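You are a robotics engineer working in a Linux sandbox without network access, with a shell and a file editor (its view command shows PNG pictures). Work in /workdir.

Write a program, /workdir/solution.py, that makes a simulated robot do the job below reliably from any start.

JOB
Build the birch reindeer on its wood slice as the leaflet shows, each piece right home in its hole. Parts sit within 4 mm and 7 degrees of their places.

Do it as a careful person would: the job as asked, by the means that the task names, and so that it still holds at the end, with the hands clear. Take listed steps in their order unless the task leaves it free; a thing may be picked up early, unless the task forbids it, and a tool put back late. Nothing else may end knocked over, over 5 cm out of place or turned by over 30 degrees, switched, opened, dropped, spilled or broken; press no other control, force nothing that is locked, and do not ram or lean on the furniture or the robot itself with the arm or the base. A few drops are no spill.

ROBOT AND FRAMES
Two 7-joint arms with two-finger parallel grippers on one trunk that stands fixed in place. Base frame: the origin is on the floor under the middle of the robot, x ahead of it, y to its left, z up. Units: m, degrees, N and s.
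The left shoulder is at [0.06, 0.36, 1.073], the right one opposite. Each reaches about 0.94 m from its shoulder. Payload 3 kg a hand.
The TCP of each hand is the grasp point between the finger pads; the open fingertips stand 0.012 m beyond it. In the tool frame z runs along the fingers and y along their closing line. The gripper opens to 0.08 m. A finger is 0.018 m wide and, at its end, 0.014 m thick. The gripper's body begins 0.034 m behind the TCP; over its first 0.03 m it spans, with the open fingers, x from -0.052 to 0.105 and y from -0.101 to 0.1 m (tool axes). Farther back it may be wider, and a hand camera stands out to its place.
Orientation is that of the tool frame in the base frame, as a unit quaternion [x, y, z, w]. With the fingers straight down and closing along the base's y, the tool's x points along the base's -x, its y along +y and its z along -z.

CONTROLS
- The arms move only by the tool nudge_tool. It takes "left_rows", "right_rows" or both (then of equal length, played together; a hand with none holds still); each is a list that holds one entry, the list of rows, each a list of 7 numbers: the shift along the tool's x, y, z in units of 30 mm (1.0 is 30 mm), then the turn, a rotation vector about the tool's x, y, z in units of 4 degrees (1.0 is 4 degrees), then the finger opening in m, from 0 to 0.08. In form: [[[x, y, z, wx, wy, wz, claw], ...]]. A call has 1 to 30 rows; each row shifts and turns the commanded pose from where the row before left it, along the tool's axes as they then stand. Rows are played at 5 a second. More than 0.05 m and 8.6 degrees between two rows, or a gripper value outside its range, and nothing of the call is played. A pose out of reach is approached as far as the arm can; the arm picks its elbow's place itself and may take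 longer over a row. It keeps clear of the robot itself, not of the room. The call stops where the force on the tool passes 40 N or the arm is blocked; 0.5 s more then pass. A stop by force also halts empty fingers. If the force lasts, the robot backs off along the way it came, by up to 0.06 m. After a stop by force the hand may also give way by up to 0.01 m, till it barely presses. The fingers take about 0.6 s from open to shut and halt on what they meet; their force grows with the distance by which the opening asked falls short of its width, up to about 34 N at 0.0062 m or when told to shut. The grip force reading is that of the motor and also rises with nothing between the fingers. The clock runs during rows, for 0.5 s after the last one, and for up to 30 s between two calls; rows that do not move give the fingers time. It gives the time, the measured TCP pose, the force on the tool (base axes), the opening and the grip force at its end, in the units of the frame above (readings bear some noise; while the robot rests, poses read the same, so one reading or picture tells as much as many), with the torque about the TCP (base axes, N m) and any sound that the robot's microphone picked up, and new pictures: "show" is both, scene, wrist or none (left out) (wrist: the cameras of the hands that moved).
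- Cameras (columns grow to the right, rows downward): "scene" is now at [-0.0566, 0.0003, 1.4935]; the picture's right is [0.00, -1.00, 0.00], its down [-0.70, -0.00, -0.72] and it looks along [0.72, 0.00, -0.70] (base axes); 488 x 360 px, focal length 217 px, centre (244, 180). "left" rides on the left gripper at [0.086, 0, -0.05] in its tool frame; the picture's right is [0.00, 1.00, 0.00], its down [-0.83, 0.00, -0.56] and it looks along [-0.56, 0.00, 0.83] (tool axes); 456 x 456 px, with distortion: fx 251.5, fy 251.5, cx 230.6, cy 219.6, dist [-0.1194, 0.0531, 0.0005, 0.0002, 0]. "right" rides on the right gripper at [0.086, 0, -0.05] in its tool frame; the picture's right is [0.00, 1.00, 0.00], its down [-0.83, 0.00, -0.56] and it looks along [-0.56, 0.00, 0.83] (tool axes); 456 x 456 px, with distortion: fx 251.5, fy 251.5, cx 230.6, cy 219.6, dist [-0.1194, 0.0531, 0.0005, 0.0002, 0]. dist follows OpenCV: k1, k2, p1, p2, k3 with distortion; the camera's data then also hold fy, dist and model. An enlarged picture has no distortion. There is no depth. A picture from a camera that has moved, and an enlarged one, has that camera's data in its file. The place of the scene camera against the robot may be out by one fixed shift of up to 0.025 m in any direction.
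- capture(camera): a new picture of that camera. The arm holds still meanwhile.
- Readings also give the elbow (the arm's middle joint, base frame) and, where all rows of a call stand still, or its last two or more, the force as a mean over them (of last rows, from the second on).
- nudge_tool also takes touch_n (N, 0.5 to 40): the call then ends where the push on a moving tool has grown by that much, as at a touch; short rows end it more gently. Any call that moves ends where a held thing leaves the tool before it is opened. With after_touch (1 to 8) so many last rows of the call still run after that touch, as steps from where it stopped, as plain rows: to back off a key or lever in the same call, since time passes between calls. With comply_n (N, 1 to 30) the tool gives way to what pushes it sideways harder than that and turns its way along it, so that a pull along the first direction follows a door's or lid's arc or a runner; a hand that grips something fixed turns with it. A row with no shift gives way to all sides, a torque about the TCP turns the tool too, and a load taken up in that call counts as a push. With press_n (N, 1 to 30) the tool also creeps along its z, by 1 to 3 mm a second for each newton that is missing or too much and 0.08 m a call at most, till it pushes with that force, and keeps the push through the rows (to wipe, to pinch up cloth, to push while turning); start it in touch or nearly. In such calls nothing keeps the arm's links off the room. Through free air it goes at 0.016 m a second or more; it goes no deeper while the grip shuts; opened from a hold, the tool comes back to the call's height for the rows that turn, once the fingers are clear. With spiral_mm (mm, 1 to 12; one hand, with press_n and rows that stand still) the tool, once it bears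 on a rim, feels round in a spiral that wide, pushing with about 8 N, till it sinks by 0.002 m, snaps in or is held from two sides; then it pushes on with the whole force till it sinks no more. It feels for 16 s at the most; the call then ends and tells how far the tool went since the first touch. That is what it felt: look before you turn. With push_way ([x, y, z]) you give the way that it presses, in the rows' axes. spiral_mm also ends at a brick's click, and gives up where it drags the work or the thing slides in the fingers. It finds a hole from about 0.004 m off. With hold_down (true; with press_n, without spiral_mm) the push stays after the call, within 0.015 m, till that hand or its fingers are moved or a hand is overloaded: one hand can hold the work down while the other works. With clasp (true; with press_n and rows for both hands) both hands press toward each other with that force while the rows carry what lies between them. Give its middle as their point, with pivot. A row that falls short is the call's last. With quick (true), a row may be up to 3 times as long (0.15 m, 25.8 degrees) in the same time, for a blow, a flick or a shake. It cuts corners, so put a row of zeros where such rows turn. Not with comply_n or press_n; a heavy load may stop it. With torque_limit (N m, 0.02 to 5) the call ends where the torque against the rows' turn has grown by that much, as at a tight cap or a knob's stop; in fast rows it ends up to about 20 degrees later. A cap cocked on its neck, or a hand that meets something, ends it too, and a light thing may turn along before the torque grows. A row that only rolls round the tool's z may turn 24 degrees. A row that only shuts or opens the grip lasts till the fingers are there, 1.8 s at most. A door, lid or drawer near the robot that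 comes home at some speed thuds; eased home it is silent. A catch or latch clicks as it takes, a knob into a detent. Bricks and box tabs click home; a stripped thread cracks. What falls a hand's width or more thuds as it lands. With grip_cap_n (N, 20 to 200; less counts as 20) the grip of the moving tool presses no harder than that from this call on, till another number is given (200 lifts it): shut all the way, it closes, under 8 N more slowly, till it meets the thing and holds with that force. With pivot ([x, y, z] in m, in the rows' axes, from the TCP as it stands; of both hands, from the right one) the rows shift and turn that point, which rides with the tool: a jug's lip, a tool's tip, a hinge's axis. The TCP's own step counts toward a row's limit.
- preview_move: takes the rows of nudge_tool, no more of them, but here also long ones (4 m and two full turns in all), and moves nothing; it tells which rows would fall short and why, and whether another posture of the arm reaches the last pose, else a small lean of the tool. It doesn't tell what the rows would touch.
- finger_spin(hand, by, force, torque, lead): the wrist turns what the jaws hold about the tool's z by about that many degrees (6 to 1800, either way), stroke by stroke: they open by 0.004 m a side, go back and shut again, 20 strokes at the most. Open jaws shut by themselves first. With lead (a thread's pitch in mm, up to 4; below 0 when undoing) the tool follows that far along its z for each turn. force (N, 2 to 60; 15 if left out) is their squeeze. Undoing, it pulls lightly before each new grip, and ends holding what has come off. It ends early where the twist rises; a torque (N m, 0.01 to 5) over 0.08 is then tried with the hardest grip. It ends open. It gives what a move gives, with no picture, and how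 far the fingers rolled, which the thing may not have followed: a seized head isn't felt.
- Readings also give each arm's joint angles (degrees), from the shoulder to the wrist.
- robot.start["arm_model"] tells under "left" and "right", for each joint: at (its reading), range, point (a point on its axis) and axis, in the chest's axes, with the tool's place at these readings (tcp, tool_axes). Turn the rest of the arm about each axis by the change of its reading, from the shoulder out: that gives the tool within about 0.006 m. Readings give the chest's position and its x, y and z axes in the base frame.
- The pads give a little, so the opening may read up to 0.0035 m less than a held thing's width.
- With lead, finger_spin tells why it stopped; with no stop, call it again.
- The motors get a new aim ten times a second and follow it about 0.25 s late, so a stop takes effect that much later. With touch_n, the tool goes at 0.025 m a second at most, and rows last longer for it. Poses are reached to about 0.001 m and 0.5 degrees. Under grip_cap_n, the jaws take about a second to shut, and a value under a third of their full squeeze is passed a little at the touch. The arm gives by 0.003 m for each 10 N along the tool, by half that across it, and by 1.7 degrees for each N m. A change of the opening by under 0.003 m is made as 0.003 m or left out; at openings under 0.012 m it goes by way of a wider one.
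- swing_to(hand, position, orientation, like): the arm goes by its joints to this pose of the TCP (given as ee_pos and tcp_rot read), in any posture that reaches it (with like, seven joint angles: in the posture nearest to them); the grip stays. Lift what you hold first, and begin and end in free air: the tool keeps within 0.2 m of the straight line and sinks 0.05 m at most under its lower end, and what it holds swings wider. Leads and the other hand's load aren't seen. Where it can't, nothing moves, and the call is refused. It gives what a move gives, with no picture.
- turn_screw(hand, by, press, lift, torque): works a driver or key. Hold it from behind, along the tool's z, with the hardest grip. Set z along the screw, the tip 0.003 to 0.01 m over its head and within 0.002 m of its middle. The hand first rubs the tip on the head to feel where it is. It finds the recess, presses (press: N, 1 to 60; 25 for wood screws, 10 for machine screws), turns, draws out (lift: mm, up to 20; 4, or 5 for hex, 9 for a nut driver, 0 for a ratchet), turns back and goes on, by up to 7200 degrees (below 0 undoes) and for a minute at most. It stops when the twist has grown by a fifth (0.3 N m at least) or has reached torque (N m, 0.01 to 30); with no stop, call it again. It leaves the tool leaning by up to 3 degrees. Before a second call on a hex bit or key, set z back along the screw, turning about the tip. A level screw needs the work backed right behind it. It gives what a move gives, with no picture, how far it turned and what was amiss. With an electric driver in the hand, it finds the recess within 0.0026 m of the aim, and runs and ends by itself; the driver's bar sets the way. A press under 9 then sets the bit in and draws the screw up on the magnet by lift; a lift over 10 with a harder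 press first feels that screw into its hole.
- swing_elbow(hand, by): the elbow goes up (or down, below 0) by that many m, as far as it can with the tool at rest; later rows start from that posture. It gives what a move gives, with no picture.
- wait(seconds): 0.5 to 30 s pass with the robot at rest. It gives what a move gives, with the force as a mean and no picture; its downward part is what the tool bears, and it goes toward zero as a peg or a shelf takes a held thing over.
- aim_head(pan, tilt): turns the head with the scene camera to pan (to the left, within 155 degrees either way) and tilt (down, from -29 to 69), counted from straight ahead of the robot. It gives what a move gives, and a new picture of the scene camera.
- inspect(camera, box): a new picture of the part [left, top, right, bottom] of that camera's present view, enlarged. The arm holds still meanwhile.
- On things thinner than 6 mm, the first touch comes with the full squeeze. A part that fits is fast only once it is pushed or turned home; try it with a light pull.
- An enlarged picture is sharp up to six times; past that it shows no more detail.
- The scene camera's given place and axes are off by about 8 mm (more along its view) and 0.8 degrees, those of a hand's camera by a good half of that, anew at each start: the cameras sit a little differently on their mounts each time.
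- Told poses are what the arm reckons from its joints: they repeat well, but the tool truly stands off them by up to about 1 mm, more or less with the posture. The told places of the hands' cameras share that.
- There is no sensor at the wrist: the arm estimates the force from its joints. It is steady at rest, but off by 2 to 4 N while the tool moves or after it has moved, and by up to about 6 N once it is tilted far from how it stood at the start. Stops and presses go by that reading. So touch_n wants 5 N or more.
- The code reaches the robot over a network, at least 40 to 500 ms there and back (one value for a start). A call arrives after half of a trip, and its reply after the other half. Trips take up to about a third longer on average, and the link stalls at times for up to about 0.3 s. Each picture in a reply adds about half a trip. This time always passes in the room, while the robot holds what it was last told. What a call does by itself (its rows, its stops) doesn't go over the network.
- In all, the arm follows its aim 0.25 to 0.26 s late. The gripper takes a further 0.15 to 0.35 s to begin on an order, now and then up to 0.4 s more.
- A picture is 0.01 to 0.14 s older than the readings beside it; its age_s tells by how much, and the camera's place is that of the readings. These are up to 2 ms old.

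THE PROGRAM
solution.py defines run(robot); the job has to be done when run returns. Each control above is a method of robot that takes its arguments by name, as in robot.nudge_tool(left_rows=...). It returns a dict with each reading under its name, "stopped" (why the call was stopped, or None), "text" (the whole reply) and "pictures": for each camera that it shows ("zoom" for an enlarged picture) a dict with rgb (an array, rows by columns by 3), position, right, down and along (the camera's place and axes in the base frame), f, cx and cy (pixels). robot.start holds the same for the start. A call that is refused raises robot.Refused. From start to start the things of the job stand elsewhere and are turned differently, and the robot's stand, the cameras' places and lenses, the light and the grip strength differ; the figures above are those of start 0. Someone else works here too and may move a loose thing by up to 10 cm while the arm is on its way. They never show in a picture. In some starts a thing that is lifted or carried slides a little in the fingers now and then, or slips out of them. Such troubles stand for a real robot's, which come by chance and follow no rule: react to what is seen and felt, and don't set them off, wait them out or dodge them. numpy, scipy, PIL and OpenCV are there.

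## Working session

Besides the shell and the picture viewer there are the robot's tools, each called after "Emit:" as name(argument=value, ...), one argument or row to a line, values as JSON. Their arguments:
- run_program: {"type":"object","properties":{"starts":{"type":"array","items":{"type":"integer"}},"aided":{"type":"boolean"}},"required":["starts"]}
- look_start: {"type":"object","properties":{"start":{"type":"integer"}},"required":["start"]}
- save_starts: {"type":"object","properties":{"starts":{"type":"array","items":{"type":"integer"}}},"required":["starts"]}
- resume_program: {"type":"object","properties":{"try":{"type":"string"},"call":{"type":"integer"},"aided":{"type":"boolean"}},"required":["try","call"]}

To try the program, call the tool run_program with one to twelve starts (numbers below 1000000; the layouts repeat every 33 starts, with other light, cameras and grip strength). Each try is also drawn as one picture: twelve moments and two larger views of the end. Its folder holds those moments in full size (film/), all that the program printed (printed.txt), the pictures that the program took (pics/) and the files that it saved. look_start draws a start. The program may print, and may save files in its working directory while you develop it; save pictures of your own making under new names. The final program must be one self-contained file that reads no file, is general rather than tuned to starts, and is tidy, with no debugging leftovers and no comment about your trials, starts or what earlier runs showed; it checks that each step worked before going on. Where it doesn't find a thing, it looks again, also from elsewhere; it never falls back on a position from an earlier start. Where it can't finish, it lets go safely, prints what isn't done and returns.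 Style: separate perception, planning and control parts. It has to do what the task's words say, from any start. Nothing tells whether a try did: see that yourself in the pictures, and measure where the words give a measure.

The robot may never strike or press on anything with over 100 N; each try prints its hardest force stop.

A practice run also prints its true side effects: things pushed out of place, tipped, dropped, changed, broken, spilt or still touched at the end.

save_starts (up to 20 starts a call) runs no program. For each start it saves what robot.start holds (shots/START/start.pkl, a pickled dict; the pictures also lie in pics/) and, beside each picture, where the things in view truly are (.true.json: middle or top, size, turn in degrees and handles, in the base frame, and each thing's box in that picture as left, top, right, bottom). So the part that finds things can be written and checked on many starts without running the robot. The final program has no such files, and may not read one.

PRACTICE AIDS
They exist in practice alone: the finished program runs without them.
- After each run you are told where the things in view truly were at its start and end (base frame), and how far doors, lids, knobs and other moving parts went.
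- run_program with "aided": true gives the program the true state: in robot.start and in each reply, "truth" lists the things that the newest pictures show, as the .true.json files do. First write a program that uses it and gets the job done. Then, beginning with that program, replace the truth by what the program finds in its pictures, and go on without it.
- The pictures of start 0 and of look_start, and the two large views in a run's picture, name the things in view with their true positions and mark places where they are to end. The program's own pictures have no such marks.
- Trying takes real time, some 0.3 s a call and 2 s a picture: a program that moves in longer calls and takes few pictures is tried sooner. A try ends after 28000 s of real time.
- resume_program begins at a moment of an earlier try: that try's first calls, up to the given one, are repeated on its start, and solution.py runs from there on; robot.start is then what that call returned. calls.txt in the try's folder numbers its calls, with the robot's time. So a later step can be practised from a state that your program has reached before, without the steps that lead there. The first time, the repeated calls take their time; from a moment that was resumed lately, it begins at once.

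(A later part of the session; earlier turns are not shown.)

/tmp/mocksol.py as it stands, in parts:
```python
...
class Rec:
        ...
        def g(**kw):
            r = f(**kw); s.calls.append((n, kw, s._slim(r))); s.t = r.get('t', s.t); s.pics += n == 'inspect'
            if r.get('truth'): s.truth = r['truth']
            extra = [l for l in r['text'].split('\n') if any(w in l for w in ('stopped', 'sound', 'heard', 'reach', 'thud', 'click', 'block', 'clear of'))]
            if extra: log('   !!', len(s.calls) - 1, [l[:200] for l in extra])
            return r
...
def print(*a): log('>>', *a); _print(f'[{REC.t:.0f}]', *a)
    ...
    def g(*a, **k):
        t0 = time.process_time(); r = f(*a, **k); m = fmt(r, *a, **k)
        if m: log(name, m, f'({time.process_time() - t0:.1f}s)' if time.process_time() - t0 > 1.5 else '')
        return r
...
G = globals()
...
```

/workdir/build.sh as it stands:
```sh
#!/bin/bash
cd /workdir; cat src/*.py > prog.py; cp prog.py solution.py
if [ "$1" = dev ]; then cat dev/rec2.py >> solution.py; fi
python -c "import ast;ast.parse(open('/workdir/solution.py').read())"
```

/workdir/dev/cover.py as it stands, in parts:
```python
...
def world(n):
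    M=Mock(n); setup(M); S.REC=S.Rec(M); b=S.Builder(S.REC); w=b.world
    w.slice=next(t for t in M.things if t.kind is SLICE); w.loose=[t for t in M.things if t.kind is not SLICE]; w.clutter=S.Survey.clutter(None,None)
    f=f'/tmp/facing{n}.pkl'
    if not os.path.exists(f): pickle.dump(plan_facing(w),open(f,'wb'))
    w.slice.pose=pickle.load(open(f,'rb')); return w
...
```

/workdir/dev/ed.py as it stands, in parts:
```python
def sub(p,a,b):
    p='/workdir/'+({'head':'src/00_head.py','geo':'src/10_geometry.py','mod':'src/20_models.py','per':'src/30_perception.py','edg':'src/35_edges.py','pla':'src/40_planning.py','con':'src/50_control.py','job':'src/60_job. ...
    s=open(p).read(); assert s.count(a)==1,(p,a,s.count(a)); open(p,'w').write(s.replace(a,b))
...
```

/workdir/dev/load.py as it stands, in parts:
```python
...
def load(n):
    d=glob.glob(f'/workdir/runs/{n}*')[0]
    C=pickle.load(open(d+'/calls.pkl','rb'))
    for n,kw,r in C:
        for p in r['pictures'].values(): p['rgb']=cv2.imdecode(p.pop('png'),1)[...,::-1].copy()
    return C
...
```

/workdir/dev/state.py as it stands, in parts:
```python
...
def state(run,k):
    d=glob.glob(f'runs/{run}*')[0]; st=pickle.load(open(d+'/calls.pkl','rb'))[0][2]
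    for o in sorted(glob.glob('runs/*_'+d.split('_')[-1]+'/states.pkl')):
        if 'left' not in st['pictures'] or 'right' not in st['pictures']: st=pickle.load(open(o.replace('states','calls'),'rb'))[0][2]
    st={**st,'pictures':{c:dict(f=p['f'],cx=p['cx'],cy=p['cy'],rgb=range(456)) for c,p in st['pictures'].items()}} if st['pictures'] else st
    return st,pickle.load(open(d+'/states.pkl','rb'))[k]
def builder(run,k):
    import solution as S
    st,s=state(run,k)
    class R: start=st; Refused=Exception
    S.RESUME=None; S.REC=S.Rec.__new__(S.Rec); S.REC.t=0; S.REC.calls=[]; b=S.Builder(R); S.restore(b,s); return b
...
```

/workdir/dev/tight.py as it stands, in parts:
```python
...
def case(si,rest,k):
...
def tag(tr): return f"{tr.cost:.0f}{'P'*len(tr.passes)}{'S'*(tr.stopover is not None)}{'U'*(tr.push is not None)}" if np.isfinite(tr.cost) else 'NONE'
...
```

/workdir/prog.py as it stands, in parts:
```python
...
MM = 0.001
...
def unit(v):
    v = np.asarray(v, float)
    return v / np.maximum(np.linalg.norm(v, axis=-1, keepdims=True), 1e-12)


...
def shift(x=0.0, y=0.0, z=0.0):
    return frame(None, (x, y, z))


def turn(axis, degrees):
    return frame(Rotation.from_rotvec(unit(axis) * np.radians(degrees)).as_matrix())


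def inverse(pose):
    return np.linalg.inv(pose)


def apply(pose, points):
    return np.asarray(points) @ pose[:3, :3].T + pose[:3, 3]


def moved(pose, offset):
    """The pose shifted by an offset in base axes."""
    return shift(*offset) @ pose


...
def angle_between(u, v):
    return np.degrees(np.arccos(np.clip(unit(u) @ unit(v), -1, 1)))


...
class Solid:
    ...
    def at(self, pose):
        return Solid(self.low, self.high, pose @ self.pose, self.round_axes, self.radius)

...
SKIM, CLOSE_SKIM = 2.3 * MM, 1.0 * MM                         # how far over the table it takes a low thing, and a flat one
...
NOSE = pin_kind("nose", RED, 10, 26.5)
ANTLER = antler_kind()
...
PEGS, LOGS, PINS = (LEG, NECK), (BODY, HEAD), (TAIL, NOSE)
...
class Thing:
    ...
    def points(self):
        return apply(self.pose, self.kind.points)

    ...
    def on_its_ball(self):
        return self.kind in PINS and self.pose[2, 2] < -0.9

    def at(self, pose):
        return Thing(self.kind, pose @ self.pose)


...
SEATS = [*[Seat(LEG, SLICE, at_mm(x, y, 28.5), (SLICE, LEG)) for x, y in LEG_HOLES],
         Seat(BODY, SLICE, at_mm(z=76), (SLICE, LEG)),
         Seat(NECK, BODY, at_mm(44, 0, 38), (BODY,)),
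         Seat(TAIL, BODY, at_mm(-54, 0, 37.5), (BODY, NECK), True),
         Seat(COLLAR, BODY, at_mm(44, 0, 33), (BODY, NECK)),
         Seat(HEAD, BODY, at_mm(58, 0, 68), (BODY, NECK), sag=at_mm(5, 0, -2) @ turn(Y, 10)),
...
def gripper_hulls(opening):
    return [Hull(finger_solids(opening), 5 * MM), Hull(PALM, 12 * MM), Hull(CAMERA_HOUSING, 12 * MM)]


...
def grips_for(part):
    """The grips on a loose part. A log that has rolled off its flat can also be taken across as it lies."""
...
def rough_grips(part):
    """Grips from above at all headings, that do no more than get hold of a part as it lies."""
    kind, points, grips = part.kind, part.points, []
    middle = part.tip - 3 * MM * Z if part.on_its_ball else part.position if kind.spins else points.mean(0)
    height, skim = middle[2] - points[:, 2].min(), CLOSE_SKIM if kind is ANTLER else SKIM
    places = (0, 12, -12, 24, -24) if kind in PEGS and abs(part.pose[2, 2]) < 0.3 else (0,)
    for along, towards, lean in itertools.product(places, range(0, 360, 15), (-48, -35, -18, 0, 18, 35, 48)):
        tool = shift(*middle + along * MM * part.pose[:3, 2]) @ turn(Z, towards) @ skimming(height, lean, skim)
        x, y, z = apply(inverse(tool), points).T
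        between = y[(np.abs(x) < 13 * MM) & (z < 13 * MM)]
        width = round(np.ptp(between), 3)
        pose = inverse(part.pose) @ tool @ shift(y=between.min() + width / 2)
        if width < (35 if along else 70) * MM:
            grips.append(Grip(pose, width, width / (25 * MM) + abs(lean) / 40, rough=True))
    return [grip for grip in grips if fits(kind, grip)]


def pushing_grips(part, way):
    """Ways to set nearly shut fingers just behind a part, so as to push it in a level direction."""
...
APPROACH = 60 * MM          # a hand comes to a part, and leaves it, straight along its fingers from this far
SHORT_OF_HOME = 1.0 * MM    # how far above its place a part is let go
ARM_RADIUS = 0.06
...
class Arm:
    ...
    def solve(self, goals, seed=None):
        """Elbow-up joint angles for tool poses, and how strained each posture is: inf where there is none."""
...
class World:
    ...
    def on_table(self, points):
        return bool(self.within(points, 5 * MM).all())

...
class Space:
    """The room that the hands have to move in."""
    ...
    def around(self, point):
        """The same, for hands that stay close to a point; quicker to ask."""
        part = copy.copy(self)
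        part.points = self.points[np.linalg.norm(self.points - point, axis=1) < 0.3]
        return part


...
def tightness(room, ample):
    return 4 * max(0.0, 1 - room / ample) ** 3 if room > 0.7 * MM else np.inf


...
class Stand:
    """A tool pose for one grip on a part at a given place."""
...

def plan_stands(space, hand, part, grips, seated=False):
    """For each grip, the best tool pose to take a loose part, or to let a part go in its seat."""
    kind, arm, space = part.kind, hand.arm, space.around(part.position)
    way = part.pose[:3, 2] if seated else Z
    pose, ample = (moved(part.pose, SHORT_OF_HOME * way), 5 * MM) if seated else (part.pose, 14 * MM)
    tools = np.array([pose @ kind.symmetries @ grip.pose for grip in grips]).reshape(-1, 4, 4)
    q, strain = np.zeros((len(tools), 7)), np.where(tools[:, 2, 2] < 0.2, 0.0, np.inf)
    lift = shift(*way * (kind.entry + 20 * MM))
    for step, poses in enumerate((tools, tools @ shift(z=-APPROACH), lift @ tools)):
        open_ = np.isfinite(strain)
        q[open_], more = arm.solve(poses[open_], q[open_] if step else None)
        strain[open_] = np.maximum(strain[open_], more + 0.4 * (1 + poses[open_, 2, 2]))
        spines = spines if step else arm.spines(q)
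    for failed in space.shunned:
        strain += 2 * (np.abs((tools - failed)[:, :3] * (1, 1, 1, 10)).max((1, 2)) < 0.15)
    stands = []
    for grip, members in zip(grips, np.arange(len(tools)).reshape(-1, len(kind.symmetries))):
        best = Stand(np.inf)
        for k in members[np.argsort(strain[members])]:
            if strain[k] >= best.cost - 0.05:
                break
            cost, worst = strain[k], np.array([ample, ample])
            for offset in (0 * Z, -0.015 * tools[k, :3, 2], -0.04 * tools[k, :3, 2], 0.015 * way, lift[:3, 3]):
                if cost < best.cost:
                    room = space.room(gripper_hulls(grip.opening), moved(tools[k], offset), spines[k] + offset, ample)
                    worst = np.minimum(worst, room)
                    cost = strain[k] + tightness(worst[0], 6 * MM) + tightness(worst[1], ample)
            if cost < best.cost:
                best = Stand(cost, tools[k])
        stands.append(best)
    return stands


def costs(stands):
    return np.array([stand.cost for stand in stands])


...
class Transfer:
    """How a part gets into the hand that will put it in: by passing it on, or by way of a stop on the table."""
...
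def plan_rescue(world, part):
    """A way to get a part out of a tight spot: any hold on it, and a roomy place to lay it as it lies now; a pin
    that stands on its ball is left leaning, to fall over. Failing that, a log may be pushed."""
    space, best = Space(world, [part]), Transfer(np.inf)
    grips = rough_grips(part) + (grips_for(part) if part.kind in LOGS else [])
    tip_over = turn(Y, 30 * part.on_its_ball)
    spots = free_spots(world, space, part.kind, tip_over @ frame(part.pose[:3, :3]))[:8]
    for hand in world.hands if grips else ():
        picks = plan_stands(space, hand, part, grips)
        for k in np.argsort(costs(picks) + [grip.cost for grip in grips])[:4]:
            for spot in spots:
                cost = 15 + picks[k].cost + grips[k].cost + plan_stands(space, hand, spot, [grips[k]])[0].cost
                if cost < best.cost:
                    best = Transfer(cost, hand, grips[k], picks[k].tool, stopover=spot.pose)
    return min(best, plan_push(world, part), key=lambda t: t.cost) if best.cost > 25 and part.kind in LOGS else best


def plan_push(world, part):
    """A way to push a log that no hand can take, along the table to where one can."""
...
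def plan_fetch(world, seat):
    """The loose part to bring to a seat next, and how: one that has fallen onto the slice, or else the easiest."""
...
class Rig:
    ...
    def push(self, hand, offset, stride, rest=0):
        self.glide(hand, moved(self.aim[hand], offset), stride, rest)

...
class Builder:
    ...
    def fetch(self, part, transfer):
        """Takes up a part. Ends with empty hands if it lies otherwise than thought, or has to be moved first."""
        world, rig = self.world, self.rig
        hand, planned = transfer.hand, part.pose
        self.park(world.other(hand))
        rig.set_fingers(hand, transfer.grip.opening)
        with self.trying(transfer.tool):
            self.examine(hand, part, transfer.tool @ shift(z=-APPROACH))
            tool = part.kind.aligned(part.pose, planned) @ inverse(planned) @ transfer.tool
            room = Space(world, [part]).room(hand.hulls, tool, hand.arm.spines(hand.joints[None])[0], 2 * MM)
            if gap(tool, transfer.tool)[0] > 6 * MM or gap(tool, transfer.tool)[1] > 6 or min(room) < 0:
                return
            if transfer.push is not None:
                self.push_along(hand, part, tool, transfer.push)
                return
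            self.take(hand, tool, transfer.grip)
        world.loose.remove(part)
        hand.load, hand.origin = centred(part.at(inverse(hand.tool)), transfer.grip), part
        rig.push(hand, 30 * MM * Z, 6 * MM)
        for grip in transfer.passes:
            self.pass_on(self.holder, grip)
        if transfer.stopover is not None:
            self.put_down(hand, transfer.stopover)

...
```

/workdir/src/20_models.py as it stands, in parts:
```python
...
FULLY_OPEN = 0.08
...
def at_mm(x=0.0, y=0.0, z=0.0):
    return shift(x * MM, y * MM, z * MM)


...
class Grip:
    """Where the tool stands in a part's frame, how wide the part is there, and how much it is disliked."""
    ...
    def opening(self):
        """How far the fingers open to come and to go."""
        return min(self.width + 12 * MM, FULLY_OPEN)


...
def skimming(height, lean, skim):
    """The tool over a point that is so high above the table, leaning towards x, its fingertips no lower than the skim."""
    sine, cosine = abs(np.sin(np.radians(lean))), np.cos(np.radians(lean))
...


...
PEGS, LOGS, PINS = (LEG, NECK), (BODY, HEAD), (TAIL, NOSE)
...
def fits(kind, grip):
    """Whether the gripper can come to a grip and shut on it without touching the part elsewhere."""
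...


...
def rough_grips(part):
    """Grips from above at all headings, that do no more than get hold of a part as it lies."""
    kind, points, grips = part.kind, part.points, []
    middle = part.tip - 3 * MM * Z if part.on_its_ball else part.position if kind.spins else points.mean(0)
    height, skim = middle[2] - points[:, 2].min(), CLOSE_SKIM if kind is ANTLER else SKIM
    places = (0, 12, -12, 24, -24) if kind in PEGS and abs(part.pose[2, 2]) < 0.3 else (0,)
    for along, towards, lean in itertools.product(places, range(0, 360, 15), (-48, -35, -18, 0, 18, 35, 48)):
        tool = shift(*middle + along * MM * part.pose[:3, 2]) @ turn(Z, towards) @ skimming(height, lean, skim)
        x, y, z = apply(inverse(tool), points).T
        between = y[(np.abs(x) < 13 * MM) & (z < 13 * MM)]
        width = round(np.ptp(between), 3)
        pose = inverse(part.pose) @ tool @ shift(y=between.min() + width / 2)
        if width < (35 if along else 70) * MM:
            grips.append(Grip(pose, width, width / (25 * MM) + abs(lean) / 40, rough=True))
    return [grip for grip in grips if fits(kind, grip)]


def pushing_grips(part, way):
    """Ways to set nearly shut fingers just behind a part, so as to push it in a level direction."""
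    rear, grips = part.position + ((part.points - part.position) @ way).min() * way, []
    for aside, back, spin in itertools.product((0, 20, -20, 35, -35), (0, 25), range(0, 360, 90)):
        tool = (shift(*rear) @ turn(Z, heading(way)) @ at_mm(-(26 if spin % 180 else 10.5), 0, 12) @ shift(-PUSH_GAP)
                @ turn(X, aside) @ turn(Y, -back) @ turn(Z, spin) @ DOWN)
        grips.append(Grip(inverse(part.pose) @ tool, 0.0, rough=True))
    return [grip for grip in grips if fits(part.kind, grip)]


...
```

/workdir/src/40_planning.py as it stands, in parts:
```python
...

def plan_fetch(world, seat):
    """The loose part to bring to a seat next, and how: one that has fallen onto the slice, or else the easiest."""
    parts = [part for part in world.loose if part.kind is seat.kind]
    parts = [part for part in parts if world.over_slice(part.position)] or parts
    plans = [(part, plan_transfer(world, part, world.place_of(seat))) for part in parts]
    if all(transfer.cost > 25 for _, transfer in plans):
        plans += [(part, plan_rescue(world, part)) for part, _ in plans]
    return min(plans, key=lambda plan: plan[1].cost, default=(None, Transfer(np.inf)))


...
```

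```bash
cd /workdir; cat dev/tight.py; cat /tmp/why.py; cat dev/ed.py; sed -n 128,166p src/20_models.py
```

```text
"""tight.py n seat:rest...: can a part that has rolled against something be brought to its place?"""
import sys,time,glob,pickle; sys.path.insert(0,'/workdir/dev'); sys.path.insert(0,'/workdir')
import state, solution as S
from solution import *
from builtins import print
RUNS=['041_start%d'%n for n in (198,199,200,201,202,203,205,206,207)]+['040_start%d'%n for n in (151,154,155,157,162,163)]
def case(si,rest,k):
    seat=SEATS[si]; run=RUNS[(k+si)%len(RUNS)]; rng=np.random.default_rng(1000*si+k)
    St=pickle.load(open(f'/workdir/runs/{run}/states.pkl','rb'))
    i=next(i for i,s in enumerate(St) if s['why'].startswith('add') and len(s['built'])==si)
    b=state.builder(run,i); w=b.world; part=next(t for t in w.loose if t.kind is seat.kind)
    others=[t for t in w.loose if t.kind is seat.kind and t is not part]
    w.loose.remove(part); things=w.things(); tree=cKDTree(w.clutter)
    def room(t):
        P=t.points[::3]; d=[(o.kind.distance(apply(inverse(o.pose),P)).min(),o.kind.name) for o in things]+[(tree.query(P)[0].min()-2*MM,'clutter')]
        return min(d)
    while True:
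        f=rng.uniform(); xy=(f*part.position+(1-f)*w.slice.position)[:2]+rng.normal(size=2)*0.04
        r=seat.kind.rests[rest] if rest<10 else shift(z=seat.kind.solids[0].radius)@turn(X,rng.uniform(60,300))
        t=Thing(seat.kind,shift(*xy,w.table)@turn(Z,rng.uniform(0,360))@r)
        if room(t)[0]<5*MM or not w.within(t.points,0.02).all(): continue
        way=apply(turn(Z,rng.uniform(0,360)),X)
        if seat.kind in PEGS and abs(t.pose[2,2])<.5: way=unit(np.cross(t.pose[:3,2],Z))*rng.choice([1,-1])
        for _ in range(150):
            t.pose=moved(t.pose,way*MM)
            if room(t)[0]<1.2*MM: break
        else: continue
        if seat.kind in PEGS+LOGS and k%2:     # swings round till it lies along the obstacle
            for _ in range(200):
                c=[Thing(t.kind,shift(*t.position+way*MM*0.7)@turn(Z,a)@shift(*-t.position)@t.pose) for a in (0,2,-2)]
                c=max(c,key=lambda x:room(x)[0])
                if room(c)[0]<0.3*MM: break
                t=c
        if w.within(t.points,0.03).all() and room(t)[0]<2*MM: break
    t.pose=t.kind.tidied(t.pose); w.loose.append(t)
    if others: w.clutter=np.concatenate([w.clutter]+[o.points for o in others]); w.loose=[o for o in w.loose if o not in others]
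    return b,seat,t,room(t)[1]
def tag(tr): return f"{tr.cost:.0f}{'P'*len(tr.passes)}{'S'*(tr.stopover is not None)}{'U'*(tr.push is not None)}" if np.isfinite(tr.cost) else 'NONE'
if __name__=='__main__':
    for spec in sys.argv[2:]:
        si,rest=map(int,spec.split(':')); out=[]; t0=time.time()
        for k in range(int(sys.argv[1])):
            b,seat,t,what=case(si,rest,k); p,tr=plan_fetch(b.world,seat)
            out.append(tag(tr)+('' if p is t else '@'+p.kind.name) if np.isfinite(tr.cost) else f'NONE[{k}:{what} x{t.position[0]:.2f}]')
        print(seat.kind.name,spec,f'{time.time()-t0:.0f}s',' '.join(out),flush=True)
import sys; sys.path.insert(0,'/workdir/dev')
from tight import *
for spec in sys.argv[1:]:
    si,rest,k=map(int,spec.split(':')); b,seat,t,what=case(si,rest,k); w=b.world; space=Space(w,[t]).around(t.position); G=rough_grips(t)
    T=np.array([t.pose@g.pose for g in G]); rows=[]
    best=[]
    for h in w.hands:
        q,st=h.arm.solve(T); q2,st2=h.arm.solve(T@shift(z=-APPROACH),q); ok=np.isfinite(st+st2); sp=h.arm.spines(q)
        for i in np.flatnonzero(ok):
            P=(space.points-T[i,:3,3])@T[i,:3,:3]; r=[hl.clearance(P,0.02) for hl in gripper_hulls(G[i].opening)]+[space.tree.query(sp[i])[0].min()-0.075]
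            best.append((min(r),np.array(r)*1e3,round(angle_between(T[i,:3,2],-Z)),round(G[i].width*1e3),h.name[0]))
    best.sort(key=lambda x:-x[0]); n=sum(np.isfinite(costs(plan_stands(space,h,t,G))).sum() for h in w.hands)
    rel=inverse(w.slice.pose)@t.pose
    print(spec,t.kind.name,what,(t.position*1e3).round(),'rel',(rel[:2,3]*1e3).round(),'grips',len(G),'reach',len(best),'picks',n,*[f'{x[1].round(1)} l{x[2]} w{x[3]}{x[4]}' for x in best[:2]],flush=True)
def sub(p,a,b):
    p='/workdir/'+({'head':'src/00_head.py','geo':'src/10_geometry.py','mod':'src/20_models.py','per':'src/30_perception.py','edg':'src/35_edges.py','pla':'src/40_planning.py','con':'src/50_control.py','job':'src/60_job.py','rec':'dev/rec2.py'}.get(p,p))
    s=open(p).read(); assert s.count(a)==1,(p,a,s.count(a)); open(p,'w').write(s.replace(a,b))
def between(p,a,z,b):
    """replace from the start of a up to (not including) z"""
    p='/workdir/'+({'head':'src/00_head.py','geo':'src/10_geometry.py','mod':'src/20_models.py','per':'src/30_perception.py','edg':'src/35_edges.py','pla':'src/40_planning.py','con':'src/50_control.py','job':'src/60_job.py','rec':'dev/rec2.py'}.get(p,p))
    s=open(p).read(); assert s.count(a)==1,(p,a,s.count(a)); i=s.index(a); j=s.index(z,i+len(a)) if z else len(s); open(p,'w').write(s[:i]+b+s[j:])
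    """All that is known beforehand about one kind of thing."""
    name: str
    colour: int
    solids: list
    rests: list                                       # poses on a table at z = 0, the usual one first
    edges: list = field(default_factory=list)
    rounded: list = field(default_factory=list)       # solids whose silhouette shows
    spots: list = field(default_factory=list)         # dark marks
    spins: bool = False                               # it is the same all round its z
    twins: list = field(default_factory=list)         # other turns that leave it the same
    grips: list = field(default_factory=list)
    entry: float = 0.0                                # how far it travels from its hole's mouth to home
    hole_x: float = 0.0                               # where along x it is plugged together
    count: int = 1
    propped: int = 0                                  # in so many of the first rests it is in a block, or balanced

    def __post_init__(self):
        self.firm_rests = self.rests[self.propped:]
        self.points = np.concatenate([s.surface(4 * MM) for s in self.solids])
        self.tip = np.array([self.hole_x, 0, self.points[:, 2].min()])
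        self.size = np.linalg.norm(self.points, axis=1).max()
        self.symmetries = np.array([twin @ spin for twin in [np.eye(4)] + self.twins
                                    for spin in (SPINS if self.spins else SPINS[:1])])

    def distance(self, points):
        return np.min([s.distance(points) for s in self.solids], 0)

    def apart(self, a, b):
        """How far the shape at one pose lies from the shape at another, at the most."""
        marks = np.array([self.points[:, 2].min() * Z, self.points[:, 2].max() * Z]) if self.spins else self.points[::7]
        return np.linalg.norm(apply(a, marks) - apply(b, marks), axis=1).max()

    def tidied(self, pose):
        """The same placing with its y level, for a kind that is the same all round."""
        return pose @ turn(Z, heading(pose[2, :2])) if self.spins and abs(pose[2, 2]) < 0.99 else pose

    def aligned(self, pose, other):
        """The same placing, turned as much like another as this kind's symmetry allows."""
        if not self.spins:
```

```bash
cd /workdir; cp -r src /tmp/src_ctx12; cat > /tmp/e.py <<'EOF'
import sys; sys.path.insert(0,'/workdir/dev')
from ed import *
sub('mod','return min(self.width + 12 * MM, FULLY_OPEN)','return min(self.width + (8 if self.rough else 12) * MM, FULLY_OPEN)')
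sub('mod','grips.append(Grip(inverse(part.pose) @ tool, 0.0, rough=True))','grips.append(Grip(inverse(part.pose) @ tool, 4 * MM, rough=True))')
between('mod','    places = (0, 12, -12, 24, -24) if kind in PEGS','def pushing_grips','''    places = ([(along, 0) for along in (0, 12, -12, 24, -24)] if kind in PEGS and abs(part.pose[2, 2]) < 0.3
              else [(0, 0), (0, 4), (0, -4)] + [(-9, 0)] * part.on_its_ball)
    for (along, aside), towards, lean in itertools.product(places, np.arange(0, 360, 7.5), (-48, -35, -18, 0, 18, 35, 48)):
        tool = shift(*middle + along * MM * part.pose[:3, 2]) @ turn(Z, towards) @ skimming(height, lean, skim) @ at_mm(aside)
        x, y, z = apply(inverse(tool), points).T
        between = y[(np.abs(x) < 13 * MM) & (z < 13 * MM)]
        width = round(np.ptp(between), 3)
        pose = inverse(part.pose) @ tool @ shift(y=between.min() + width / 2)
        if width < (35 if along else 70) * MM:
            grips.append(Grip(pose, width, width / (25 * MM) + abs(lean) / 40 + abs(aside) / 4 + (along == -9), rough=True))
    return [grip for grip in grips if fits(kind, grip)]


''')
EOF
python /tmp/e.py; grep -n "def skimming" -A6 src/20_models.py
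```

```text
112:def skimming(height, lean, skim):
113-    """The tool over a point that is so high above the table, leaning towards x, its fingertips no lower than the skim."""
114-    sine, cosine = abs(np.sin(np.radians(lean))), np.cos(np.radians(lean))
115-    back = ((FINGER_CORNERS @ (sine, cosine)).max() + skim - height) / cosine
116-    return turn(Y, lean) @ shift(z=max(0.0, back)) @ DOWN
117-
118-
```

```bash
cd /workdir; cat > /tmp/e.py <<'EOF'
import sys; sys.path.insert(0,'/workdir/dev')
from ed import *
between('mod','    places = ([(along, 0) for along','def pushing_grips','''    places = ([(along, 0) for along in (0, 12, -12, 24, -24)] if kind in PEGS and abs(part.pose[2, 2]) < 0.3
              else [(0, 0), (0, 4), (0, -4)] + [(-9, 0)] * part.on_its_ball)
    for (along, aside), towards, lean in itertools.product(places, np.arange(0, 360, 7.5), (-48, -35, -18, 0, 18, 35, 48)):
        point = middle + along * MM * part.pose[:3, 2]
        tool = shift(*point) @ turn(Z, towards) @ at_mm(aside) @ skimming(point[2] - points[:, 2].min(), lean, skim)
        x, y, z = apply(inverse(tool), points).T
        between = y[(np.abs(x) < 13 * MM) & (z < 13 * MM)]
        width = round(np.ptp(between), 3)
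        pose = inverse(part.pose) @ tool @ shift(y=between.min() + width / 2)
        if width < (35 if along else 70) * MM and not (aside and abs(lean) > 40):
            grips.append(Grip(pose, width, width / (25 * MM) + abs(lean) / 40 + abs(aside) / 4 + (along == -9), rough=True))
    return [grip for grip in grips if fits(kind, grip)]


''')
sub('mod','''    height, skim = middle[2] - points[:, 2].min(), CLOSE_SKIM if kind is ANTLER else SKIM
''','''    skim = CLOSE_SKIM if kind is ANTLER else SKIM
''')
sub('mod','''        return min(self.width + (8 if self.rough else 12) * MM, FULLY_OPEN)
''','''        return min(self.width + (8 if self.rough else 12) * MM, FULLY_OPEN)

    def way_up(self, tool):
        """The way in which a part is taken off the table: out of a tight spot it is drawn along the fingers."""
        return -tool[:3, 2] if self.rough else Z
''')
between('pla','def plan_stands(','def costs(','''def plan_stands(space, hand, part, grips, seated=False):
    """For each grip, the best tool pose to take a loose part, or to let a part go in its seat."""
    kind, arm, space, out = part.kind, hand.arm, space.around(part.position), part.pose[:3, 2]
    pose, ample = (moved(part.pose, SHORT_OF_HOME * out), 5 * MM) if seated else (part.pose, 14 * MM)
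    turns = kind.symmetries[:1] if all(grip.rough for grip in grips) else kind.symmetries
    tools = np.array([pose @ turns @ grip.pose for grip in grips]).reshape(-1, 4, 4)
    lifts = np.array([(kind.entry + 20 * MM) * out if seated else LIFT * grips[k // len(turns)].way_up(tool)
                      for k, tool in enumerate(tools)]).reshape(-1, 3)
    q, strain, lifted = np.zeros((len(tools), 7)), np.where(tools[:, 2, 2] < 0.2, 0.0, np.inf), tools.copy()
    lifted[:, :3, 3] += lifts
    for step, poses in enumerate((tools, tools @ shift(z=-APPROACH), lifted)):
        open_ = np.isfinite(strain)
        q[open_], more = arm.solve(poses[open_], q[open_] if step else None)
        strain[open_] = np.maximum(strain[open_], more + 0.4 * (1 + poses[open_, 2, 2]))
        spines = spines if step else arm.spines(q)
    for failed in space.shunned:
        strain += 2 * (np.abs((tools - failed)[:, :3] * (1, 1, 1, 10)).max((1, 2)) < 0.15)
    stands = []
    for grip, members in zip(grips, np.arange(len(tools)).reshape(-1, len(turns))):
        best = Stand(np.inf)
        for k in members[np.argsort(strain[members])]:
            if strain[k] >= best.cost - 0.05:
                break
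            cost, worst = strain[k], np.array([ample, ample])
            for offset in (0 * Z, -0.015 * tools[k, :3, 2], -0.04 * tools[k, :3, 2], 0.015 * unit(lifts[k]), lifts[k]):
                if cost < best.cost:
                    room = space.room(gripper_hulls(grip.opening), moved(tools[k], offset), spines[k] + offset, ample)
                    worst = np.minimum(worst, room)
                    cost = strain[k] + tightness(worst[0], 6 * MM) + tightness(worst[1], ample)
            if cost < best.cost:
                best = Stand(cost, tools[k])
        stands.append(best)
    return stands


''')
sub('pla','''SHORT_OF_HOME = 1.0 * MM ''','''LIFT = 30 * MM              # how far it then takes the part straight up
SHORT_OF_HOME = 1.0 * MM ''')
sub('job','rig.push(hand, 30 * MM * Z, 6 * MM)','rig.push(hand, LIFT * transfer.grip.way_up(tool), 6 * MM)')
sub('pla','''if best.cost > 25 and part.kind in LOGS else best''','''if best.cost > 25 and part.kind is not ANTLER else best''')
EOF
python /tmp/e.py; ./build.sh dev; export OMP_NUM_THREADS=1
(python dev/tight.py 10 11:2 11:1 7:0 3:2 > /tmp/t1.txt 2>&1 &); timeout 570 python dev/tight.py 10 6:2 10:1 5:1 > /tmp/t2.txt 2>&1; cat /tmp/t1.txt /tmp/t2.txt
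```

```text
Traceback (most recent call last):
  File "/workdir/dev/tight.py", line 43, in <module>
    b,seat,t,what=case(si,rest,k); p,tr=plan_fetch(b.world,seat)
                                        ~~~~~~~~~~^^^^^^^^^^^^^^
  File "/workdir/solution.py", line 2648, in g
    t0 = time.process_time(); r = f(*a, **k); m = fmt(r, *a, **k)
                                  ~^^^^^^^^^
  File "/workdir/solution.py", line 1731, in plan_fetch
    plans += [(part, plan_rescue(world, part)) for part, _ in plans]
                     ~~~~~~~~~~~^^^^^^^^^^^^^
  File "/workdir/solution.py", line 2648, in g
    t0 = time.process_time(); r = f(*a, **k); m = fmt(r, *a, **k)
                                  ~^^^^^^^^^
  File "/workdir/solution.py", line 1692, in plan_rescue
    grips = rough_grips(part) + (grips_for(part) if part.kind in LOGS else [])
            ~~~~~~~~~~~^^^^^^
  File "/workdir/solution.py", line 644, in rough_grips
    else [(0, 0), (0, 4), (0, -4)] + [(-9, 0)] * part.on_its_ball)
                                     ~~~~~~~~~~^~~~~~~~~~~~~~~~~~
TypeError: can't multiply sequence by non-int of type 'numpy.bool'
```

```bash
cd /workdir; cat > /tmp/e.py <<'EOF'
import sys; sys.path.insert(0,'/workdir/dev')
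from ed import *
sub('mod','return self.kind in PINS and self.pose[2, 2] < -0.9','return self.kind in PINS and bool(self.pose[2, 2] < -0.9)')
EOF
python /tmp/e.py; ./build.sh dev; export OMP_NUM_THREADS=1; pkill -f tight.py
cat > /tmp/prof.py <<'EOF'
import sys; sys.path.insert(0,'/workdir/dev')
from tight import *
import cProfile,pstats
b,seat,t,what=case(*map(int,sys.argv[1].split(':')))
pr=cProfile.Profile(); pr.enable(); p,tr=plan_fetch(b.world,seat); pr.disable(); print(tag(tr))
pstats.Stats(pr).sort_stats('cumtime').print_stats(14)
EOF
timeout 500 python /tmp/prof.py 6:2:4 2>&1 | cut -c1-150 | tail -22
```

```text
         6715446 function calls (6692702 primitive calls) in 11.310 seconds

   Ordered by: cumulative time
   List reduced from 245 to 14 due to restriction <14>

   ncalls  tottime  percall  cumtime  percall filename:lineno(function)
      2/1    0.000    0.000   11.311   11.311 /workdir/solution.py:2647(g)
        1    0.000    0.000   11.310   11.310 /workdir/solution.py:1725(plan_fetch)
      102    0.096    0.001    9.232    0.091 /workdir/solution.py:1599(plan_stands)
     5791    0.506    0.000    6.184    0.001 /workdir/solution.py:1494(room)
        1    0.000    0.000    6.163    6.163 /workdir/solution.py:1650(plan_transfer)
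57564/34821    0.021    0.000    6.104    0.000 {built-in method builtins.min}
     7581    0.005    0.000    6.035    0.001 /workdir/solution.py:606(room_around)
    30324    0.010    0.000    6.024    0.000 /workdir/solution.py:607(<genexpr>)
    22743    1.668    0.000    6.013    0.000 /workdir/solution.py:233(clearance)
        1    0.001    0.001    5.147    5.147 /workdir/solution.py:1688(plan_rescue)
    54042    0.970    0.000    4.246    0.000 /workdir/solution.py:155(distance)
   317461    2.927    0.000    2.927    0.000 {method 'reduce' of 'numpy.ufunc' objects}
      306    0.070    0.000    2.719    0.009 /workdir/solution.py:1314(solve)
     3854    0.351    0.000    2.605    0.001 /workdir/solution.py:1337(improve)
```

```bash
cd /workdir; export OMP_NUM_THREADS=1
sed -i "s/        print(seat.kind.name,spec,f'{time.time()-t0:.0f}s',' '.join(out),flush=True)/            print(spec,k,out[-1],f'{time.time()-t0:.0f}s',file=sys.stderr,flush=True)\n        print(seat.kind.name,spec,f'{time.time()-t0:.0f}s',' '.join(out),flush=True)/" dev/tight.py
(python dev/tight.py 10 11:2 11:1 3:2 > /tmp/t1.txt 2>/tmp/e1.txt &); (python dev/tight.py 10 6:2 7:0 10:1 5:1 > /tmp/t2.txt 2>/tmp/e2.txt &); sleep 500; cat /tmp/t1.txt /tmp/t2.txt; tail -n 12 /tmp/e1.txt /tmp/e2.txt
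```

```text
nose 11:2 84s NONE[0:slice x0.75] 14S NONE[2:antler block x0.75] 23S 23S 20S 21S 20S 20S NONE[9:slice x0.83]
nose 11:1 86s NONE[0:slice x0.75] 18S 17S 17S 18S 16S 16S 19S 16S NONE[9:slice x0.85]
leg 3:2 140s 14S NONE[1:clutter x0.92] 5 21S 5 18S 18S NONE[7:clutter x0.87] 8 NONE[9:slice x0.79]
tail 6:2 82s NONE[0:slice x0.78] NONE[1:antler block x0.75] 24S NONE[3:slice x0.78] NONE[4:slice x0.74] NONE[5:antler block x0.72] 4 NONE[7:clutter x0.84] 20S 20S
collar 7:0 47s 3 0 NONE[2:slice x0.72] 24S 0 3 1 NONE[7:slice x0.81] 0 22S
antler 10:1 27s 25S 23S 25S NONE[3:slice x0.73] 23S 14P 21S 24S 21S NONE[9:slice x0.75]
neck 5:1 148s 5 20S 4 6 19S 20S 4 5 16S NONE[9:slice x0.76]
==> /tmp/e1.txt <==
11:1 8 16S 78s
11:1 9 NONE[9:slice x0.85] 86s
3:2 0 14S 21s
3:2 1 NONE[1:clutter x0.92] 38s
3:2 2 5 41s
3:2 3 21S 59s
3:2 4 5 62s
3:2 5 18S 76s
3:2 6 18S 102s
3:2 7 NONE[7:clutter x0.87] 119s
3:2 8 8 121s
3:2 9 NONE[9:slice x0.79] 140s

==> /tmp/e2.txt <==
10:1 8 21S 25s
10:1 9 NONE[9:slice x0.75] 27s
5:1 0 5 2s
5:1 1 20S 28s
5:1 2 4 30s
5:1 3 6 32s
5:1 4 19S 61s
5:1 5 20S 85s
5:1 6 4 87s
5:1 7 5 89s
5:1 8 16S 111s
5:1 9 NONE[9:slice x0.76] 148s
```

```bash
cd /workdir; export OMP_NUM_THREADS=1; (python /tmp/why.py 11:2:0 11:2:2 11:2:9 11:1:0 11:1:9 7:0:2 7:0:7 5:1:9 > /tmp/t1.txt 2>&1 &) ; python /tmp/why.py 6:2:0 6:2:1 6:2:3 6:2:4 6:2:5 6:2:7 10:1:9 3:2:9 3:2:7; sleep 15; cat /tmp/t1.txt
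```

```text
6:2:0 tail slice [778. -49. 750.] rel [89.  7.] grips 701 reach 475 picks 0 [ 0.8 -0.1 20.  14.4] l35 w22r [-2.4 -0.9 20.  16.9] l35 w22r
6:2:1 tail antler block [ 753. -255.  750.] rel [-229.  -22.] grips 701 reach 505 picks 0 [ 1.3  0.5 12.9 14.6] l18 w37r [-1.2  2.3 13.3 15.6] l18 w39r
6:2:3 tail slice [779. 152. 751.] rel [ 72. -54.] grips 700 reach 429 picks 0 [-5.3 -1.7 18.9 -0.8] l48 w38l [-5.4  1.8  6.2 11.3] l48 w39l
6:2:4 tail slice [744.  14. 751.] rel [ 83. -34.] grips 696 reach 696 picks 0 [ 3.4  5.4 16.5 21.9] l35 w27r [ 7.4  2.9 17.8 25.9] l35 w30r
6:2:5 tail antler block [722. -64. 751.] rel [133.  47.] grips 694 reach 740 picks 0 [-4.7 -4.1 20.   0. ] l0 w39r [-4.7  9.4 -4.2  0.4] l0 w22r
6:2:7 tail clutter [844. 195. 751.] rel [-153.  132.] grips 692 reach 191 picks 0 [ 4.1  4.1 15.7  0.6] l18 w24l [0.5 1.9 2.  4.1] l18 w25l
10:1:9 antler slice [746.  35. 742.] rel [ 82. -11.] grips 417 reach 553 picks 0 [17.1 15.6 15.4 17.5] l35 w38r [20.  14.8 15.9 17.4] l35 w38r
3:2:9 leg slice [795.  60. 746.] rel [-80.  30.] grips 682 reach 410 picks 0 [-2.6 -2.6 20.   1.6] l18 w13l [-2.6 -2.6 16.5  1.6] l18 w13l
3:2:7 leg clutter [873. 187. 746.] rel [-45. 139.] grips 664 reach 38 picks 0 [16.5 -3.3  1.4  5.7] l18 w31l [13.  -5.6  1.5  5.8] l18 w26l
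11:2:0 nose slice [747.   7. 750.] rel [62. 70.] grips 688 reach 767 picks 0 [-3.5  3.4 20.  13.4] l48 w34r [-3.5  3.4 20.  13.4] l48 w34r
11:2:2 nose antler block [ 750. -110.  750.] rel [149.  30.] grips 700 reach 532 picks 0 [-0.4 20.  20.   0. ] l18 w34r [-1.6 -1.1  3.7 11.7] l48 w34l
11:2:9 nose slice [832.  -1. 749.] rel [13. 88.] grips 683 reach 113 picks 0 [-6.1  6.2 20.   4. ] l48 w25r [-6.5  7.1 17.9  4.1] l48 w25r
11:1:0 nose slice [746.  15. 750.] rel [54. 69.] grips 780 reach 745 picks 2 [ 5.3  9.2 20.  10. ] l48 w5r [ 5.3  9.1 20.   9.5] l48 w5r
11:1:9 nose slice [855.  27. 749.] rel [-23.  86.] grips 788 reach 129 picks 0 [  5.8 -28.3  20.  -26.5] l48 w5r [ -2.1 -27.7  20.  -29. ] l48 w16r
7:0:2 collar slice [717. 172. 747.] rel [94.  7.] grips 816 reach 702 picks 0 [11.1 12.8 17.9 30.5] l35 w30l [ 7.5 12.1 20.  32.9] l35 w29l
7:0:7 collar slice [811. -21. 746.] rel [-64.  68.] grips 816 reach 340 picks 0 [-5.1 -2.6 20.   8.4] l48 w30l [-5.1 -2.6 20.  11. ] l48 w30l
5:1:9 neck slice [758.   4. 747.] rel [-85.  15.] grips 930 reach 823 picks 0 [ 9.  14.6 10.3 18.7] l48 w60l [ 6.6 11.6 19.3 22.4] l48 w61l
```

```bash
cd /workdir; export OMP_NUM_THREADS=1; cat > /tmp/why2.py <<'EOF'
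import sys; sys.path.insert(0,'/workdir/dev')
from tight import *
for spec in sys.argv[1:]:
    si,rest,k=map(int,spec.split(':')); b,seat,t,what=case(si,rest,k); w=b.world; space=Space(w,[t]).around(t.position); G=rough_grips(t)
    T=np.array([t.pose@g.pose for g in G]); best=[]
    for h in w.hands:
        q,st=h.arm.solve(T); q2,st2=h.arm.solve(T@shift(z=-APPROACH),q); ok=np.isfinite(st+st2); sp=h.arm.spines(q)
        for i in np.flatnonzero(ok):
            r=space.room(gripper_hulls(G[i].opening),T[i],sp[i],0.02)
            best.append((r[1],i,h,sp[i]))
    best.sort(key=lambda x:-x[0])
    for _,i,h,sp in best[:3]:
        print(spec,[tuple((np.array(space.room(gripper_hulls(G[i].opening),moved(T[i],-d*T[i,:3,2]),sp-d*T[i,:3,2],0.02))*1e3).round(1).tolist()) for d in (0,.015,.03,.04)], round(t.points[:,2].min()-w.table,4))
EOF
python /tmp/why2.py 6:2:4 10:1:9 7:0:2 5:1:9
```

```text
6:2:4 [(-5.6, 3.4), (6.7, 11.6), (19.0, 17.1), (27.2, 18.8)] 0.0
6:2:4 [(-5.6, 2.9), (6.7, 11.3), (19.0, 18.5), (27.2, 20.0)] 0.0
6:2:4 [(-5.6, 2.7), (6.7, 2.7), (19.0, 2.7), (27.2, 7.5)] 0.0
10:1:9 [(-6.9, 15.4), (5.4, 20.0), (17.7, 20.0), (25.9, 20.0)] 0.0
10:1:9 [(-6.9, 14.8), (5.4, 20.0), (17.7, 20.0), (25.9, 20.0)] 0.0
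10:1:9 [(-6.9, 13.1), (5.4, 17.9), (17.7, 20.0), (25.9, 20.0)] 0.0
7:0:2 [(-5.4, 11.1), (6.9, 18.6), (19.2, 20.0), (27.4, 20.0)] 0.0002
7:0:2 [(-5.4, 7.5), (6.9, 16.2), (19.2, 20.0), (27.4, 20.0)] 0.0002
7:0:2 [(-5.4, 7.1), (6.9, 15.8), (19.2, 20.0), (27.4, 20.0)] 0.0002
5:1:9 [(-32.0, 9.0), (-21.9, 19.5), (-11.9, 20.0), (-5.2, 20.0)] 0.0
5:1:9 [(-32.0, 6.6), (-21.9, 17.2), (-11.9, 20.0), (-5.2, 20.0)] 0.0
5:1:9 [(-5.6, 5.5), (6.7, 13.0), (19.0, 20.0), (27.2, 20.0)] 0.0
```

```bash
cd /workdir; cat > /tmp/e.py <<'EOF'
import sys; sys.path.insert(0,'/workdir/dev')
from ed import *
between('pla','def plan_push(','            totals = {hand: costs(starts','''def plan_push(world, part):
    """A way to push a part that no hand can take, along the table to where one can."""
    space, grips, best = Space(world, [part]), grips_for(part), Transfer(np.inf)
    along = next(unit(axis * (1, 1, 0)) for axis in part.pose[:3, :3].T if abs(axis[2]) < 0.5)
    hemmed = space.tree.query(part.points)[0].min()
    for angle in range(0, 360, 90 if part.kind in LOGS + PEGS else 30):
        way = apply(turn(Z, angle), along)
        pushers = pushing_grips(part, way)
        starts = {hand: plan_stands(space, hand, part, pushers) for hand in world.hands}
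        for distance in np.arange(8, 81, 12) * MM if any(np.isfinite(costs(s)).any() for s in starts.values()) else ():
            there = part.at(shift(*distance * way))
            room = space.tree.query(there.points)[0].min()
            if not world.on_table(there.points) or room < min(hemmed - 1 * MM, 5 * MM):
                break
            if room < 5 * MM or distance < 20 * MM:
                continue
''')
EOF
python /tmp/e.py; ./build.sh dev; export OMP_NUM_THREADS=1
cat > /tmp/tp.py <<'EOF'
import sys; sys.path.insert(0,'/workdir/dev')
from tight import *
for spec in sys.argv[1:]:
    b,seat,t,what=case(*map(int,spec.split(':'))); t0=time.time(); tr=plan_push(b.world,t); print(spec,tag(tr),None if tr.push is None else (tr.push*1e3).round(),f'{time.time()-t0:.0f}s',flush=True)
EOF
(python /tmp/tp.py 11:2:0 11:2:2 11:2:9 11:1:0 11:1:9 7:0:2 7:0:7 5:1:9 > /tmp/t1.txt 2>&1 &) ; python /tmp/tp.py 6:2:0 6:2:1 6:2:3 6:2:4 6:2:5 6:2:7  3:2:9 3:2:7; sleep 15; cat /tmp/t1.txt
```

```text
6:2:0 NONE None 2s
6:2:1 NONE None 1s
6:2:3 NONE None 1s
6:2:4 NONE None 3s
6:2:5 NONE None 1s
6:2:7 NONE None 1s
3:2:9 NONE None 0s
3:2:7 NONE None 0s
11:2:0 NONE None 2s
11:2:2 NONE None 5s
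11:2:9 NONE None 1s
11:1:0 NONE None 2s
11:1:9 NONE None 1s
7:0:2 NONE None 2s
7:0:7 NONE None 1s
5:1:9 NONE None 0s
```

```bash
cd /workdir; cat > /tmp/e.py <<'EOF'
import sys; sys.path.insert(0,'/workdir/dev')
from ed import *
old=open('/tmp/src_ctx12/40_planning.py').read(); i=old.index('def plan_push('); j=old.index('def plan_fetch(')
between('pla','def plan_push(','def plan_fetch(',old[i:j])
sub('pla','''if best.cost > 25 and part.kind is not ANTLER else best''','''if best.cost > 25 and part.kind in LOGS else best''')
EOF
python /tmp/e.py; ./build.sh dev; export OMP_NUM_THREADS=1; cat dev/state.py; ls runs | tail -14; python - <<'EOF'
import pickle,sys
sys.path.insert(0,'/workdir')
St=pickle.load(open('/workdir/runs/042_start204/states.pkl','rb'))
for i,s in enumerate(St): print(i,s['why'],s.get('call'),len(s['built']))
EOF
```

```text
"""state.py run S: builds solution.py so that it resumes from that snapshot; builder(run,S) restores it offline."""
import sys,glob,pickle,base64,zlib,os; sys.path.insert(0,'.'); sys.path.insert(0,'dev')
import numpy as np
def state(run,k):
    d=glob.glob(f'runs/{run}*')[0]; st=pickle.load(open(d+'/calls.pkl','rb'))[0][2]
    for o in sorted(glob.glob('runs/*_'+d.split('_')[-1]+'/states.pkl')):
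        if 'left' not in st['pictures'] or 'right' not in st['pictures']: st=pickle.load(open(o.replace('states','calls'),'rb'))[0][2]
    st={**st,'pictures':{c:dict(f=p['f'],cx=p['cx'],cy=p['cy'],rgb=range(456)) for c,p in st['pictures'].items()}} if st['pictures'] else st
    return st,pickle.load(open(d+'/states.pkl','rb'))[k]
def builder(run,k):
    import solution as S
    st,s=state(run,k)
    class R: start=st; Refused=Exception
    S.RESUME=None; S.REC=S.Rec.__new__(S.Rec); S.REC.t=0; S.REC.calls=[]; b=S.Builder(R); S.restore(b,s); return b
if __name__=='__main__':
    st,s=state(sys.argv[1],int(sys.argv[2])); os.system('./build.sh dev')
    open('solution.py','a').write(f"import base64,zlib\nRESUME = pickle.loads(zlib.decompress(base64.b64decode({base64.b64encode(zlib.compress(pickle.dumps((st,s))))!r})))\n"+''.join(open(f).read() for f in sys.argv[3:]))
    print('resume at call',s['call'],s['why'])
040_start157
040_start162
040_start163
041_start198
041_start199
041_start200
041_start201
041_start202
041_start203
041_start204
041_start205
041_start206
041_start207
042_start204
0 add head 0 8
1 take_stock 6 8
2 add head 51 8
3 take_stock 68 8
4 add head 116 8
5 take_stock 130 8
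6 add head 175 8
7 put_down 199 8
8 pass_on 236 8
9 put_in head 263 8
10 add antler 284 9
11 put_in antler 302 9
12 add antler 342 10
13 put_in antler 360 10
14 add nose 389 11
15 put_down 407 11
16 put_in nose 446 11
17 take_stock 460 11
18 add nose 509 11
19 take_stock 527 11
20 add nose 574 11
21 take_stock 597 11
22 add nose 641 11
23 take_stock 651 11
24 add nose 698 11
25 take_stock 704 11
26 add nose 748 11
27 take_stock 773 11
28 add nose 820 11
29 take_stock 834 11
30 add nose 878 11
31 take_stock 903 11
32 add nose 950 11
33 take_stock 970 11
34 add nose 1014 11
35 take_stock 1032 11
36 add nose 1079 11
37 take_stock 1110 11
38 add nose 1154 11
```

```bash
cd /workdir; export OMP_NUM_THREADS=1; cat > /tmp/t.py <<'EOF'
import sys; sys.path.insert(0,'/workdir/dev')
from tight import *
for k in (18,20,22,30):
    b=state.builder('042_start204',k); w=b.world; seat=SEATS[11]
    t=next(t for t in w.loose if t.kind is NOSE); print(k,(t.position*1e3).round(1),t.pose[:3,2].round(2))
    p,tr=plan_fetch(w,seat); print(tag(tr), None if tr.tool is None else (tr.hand.name,round(tr.grip.width*1e3),angle_between(tr.tool[:3,2],-Z).round(),(tr.tool[:3,3]*1e3).round()))
EOF
python /tmp/t.py; sed -n '1000,1008p' runs/042_start204/calls.txt | cut -c1-140; head -c 400 runs/042_start204/calls.txt
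```

```text
18 [715.5 191.8 749.1] [0.46 0.83 0.31]
20S ('left', 24, np.float64(0.0), array([714., 188., 754.]))
20 [714.6 191.9 749.1] [0.57 0.76 0.31]
20S ('left', 30, np.float64(0.0), array([710., 187., 754.]))
22 [715.3 192.3 749.1] [0.38 0.87 0.31]
20S ('left', 22, np.float64(0.0), array([714., 188., 754.]))
30 [715.  192.2 749.1] [0.57 0.76 0.31]
20S ('left', 28, np.float64(0.0), array([711., 188., 754.]))
1000 1929.3 s inspect
1001 1932.4 s swing_to
1002 1935.2 s swing_to
1003 1936.7 s nudge_tool
1004 1936.9 s inspect
1005 1955.7 s swing_to
1006 1958.1 s swing_to
1007 1959.6 s nudge_tool
1008 1960.9 s nudge_tool
1 1.4 s nudge_tool
2 3.8 s swing_to
3 6.0 s nudge_tool
4 7.1 s nudge_tool
5 9.3 s swing_to
6 11.5 s swing_to
7 13.0 s nudge_tool
8 13.2 s inspect
9 14.7 s swing_to
10 16.2 s nudge_tool
11 16.4 s inspect
12 20.1 s swing_to
13 22.8 s swing_to
14 24.3 s nudge_tool
15 24.5 s inspect
16 26.3 s swing_to
17 27.8 s nudge_tool
18 28.0 s inspect
19 29.5 s swing_to
20 31.0 s nudge_tool
21 31.2 s inspect
22 3
```

```bash
cd /workdir; export OMP_NUM_THREADS=1; python dev/state.py 042_start204 18
```

```text
resume at call 509 add nose
```

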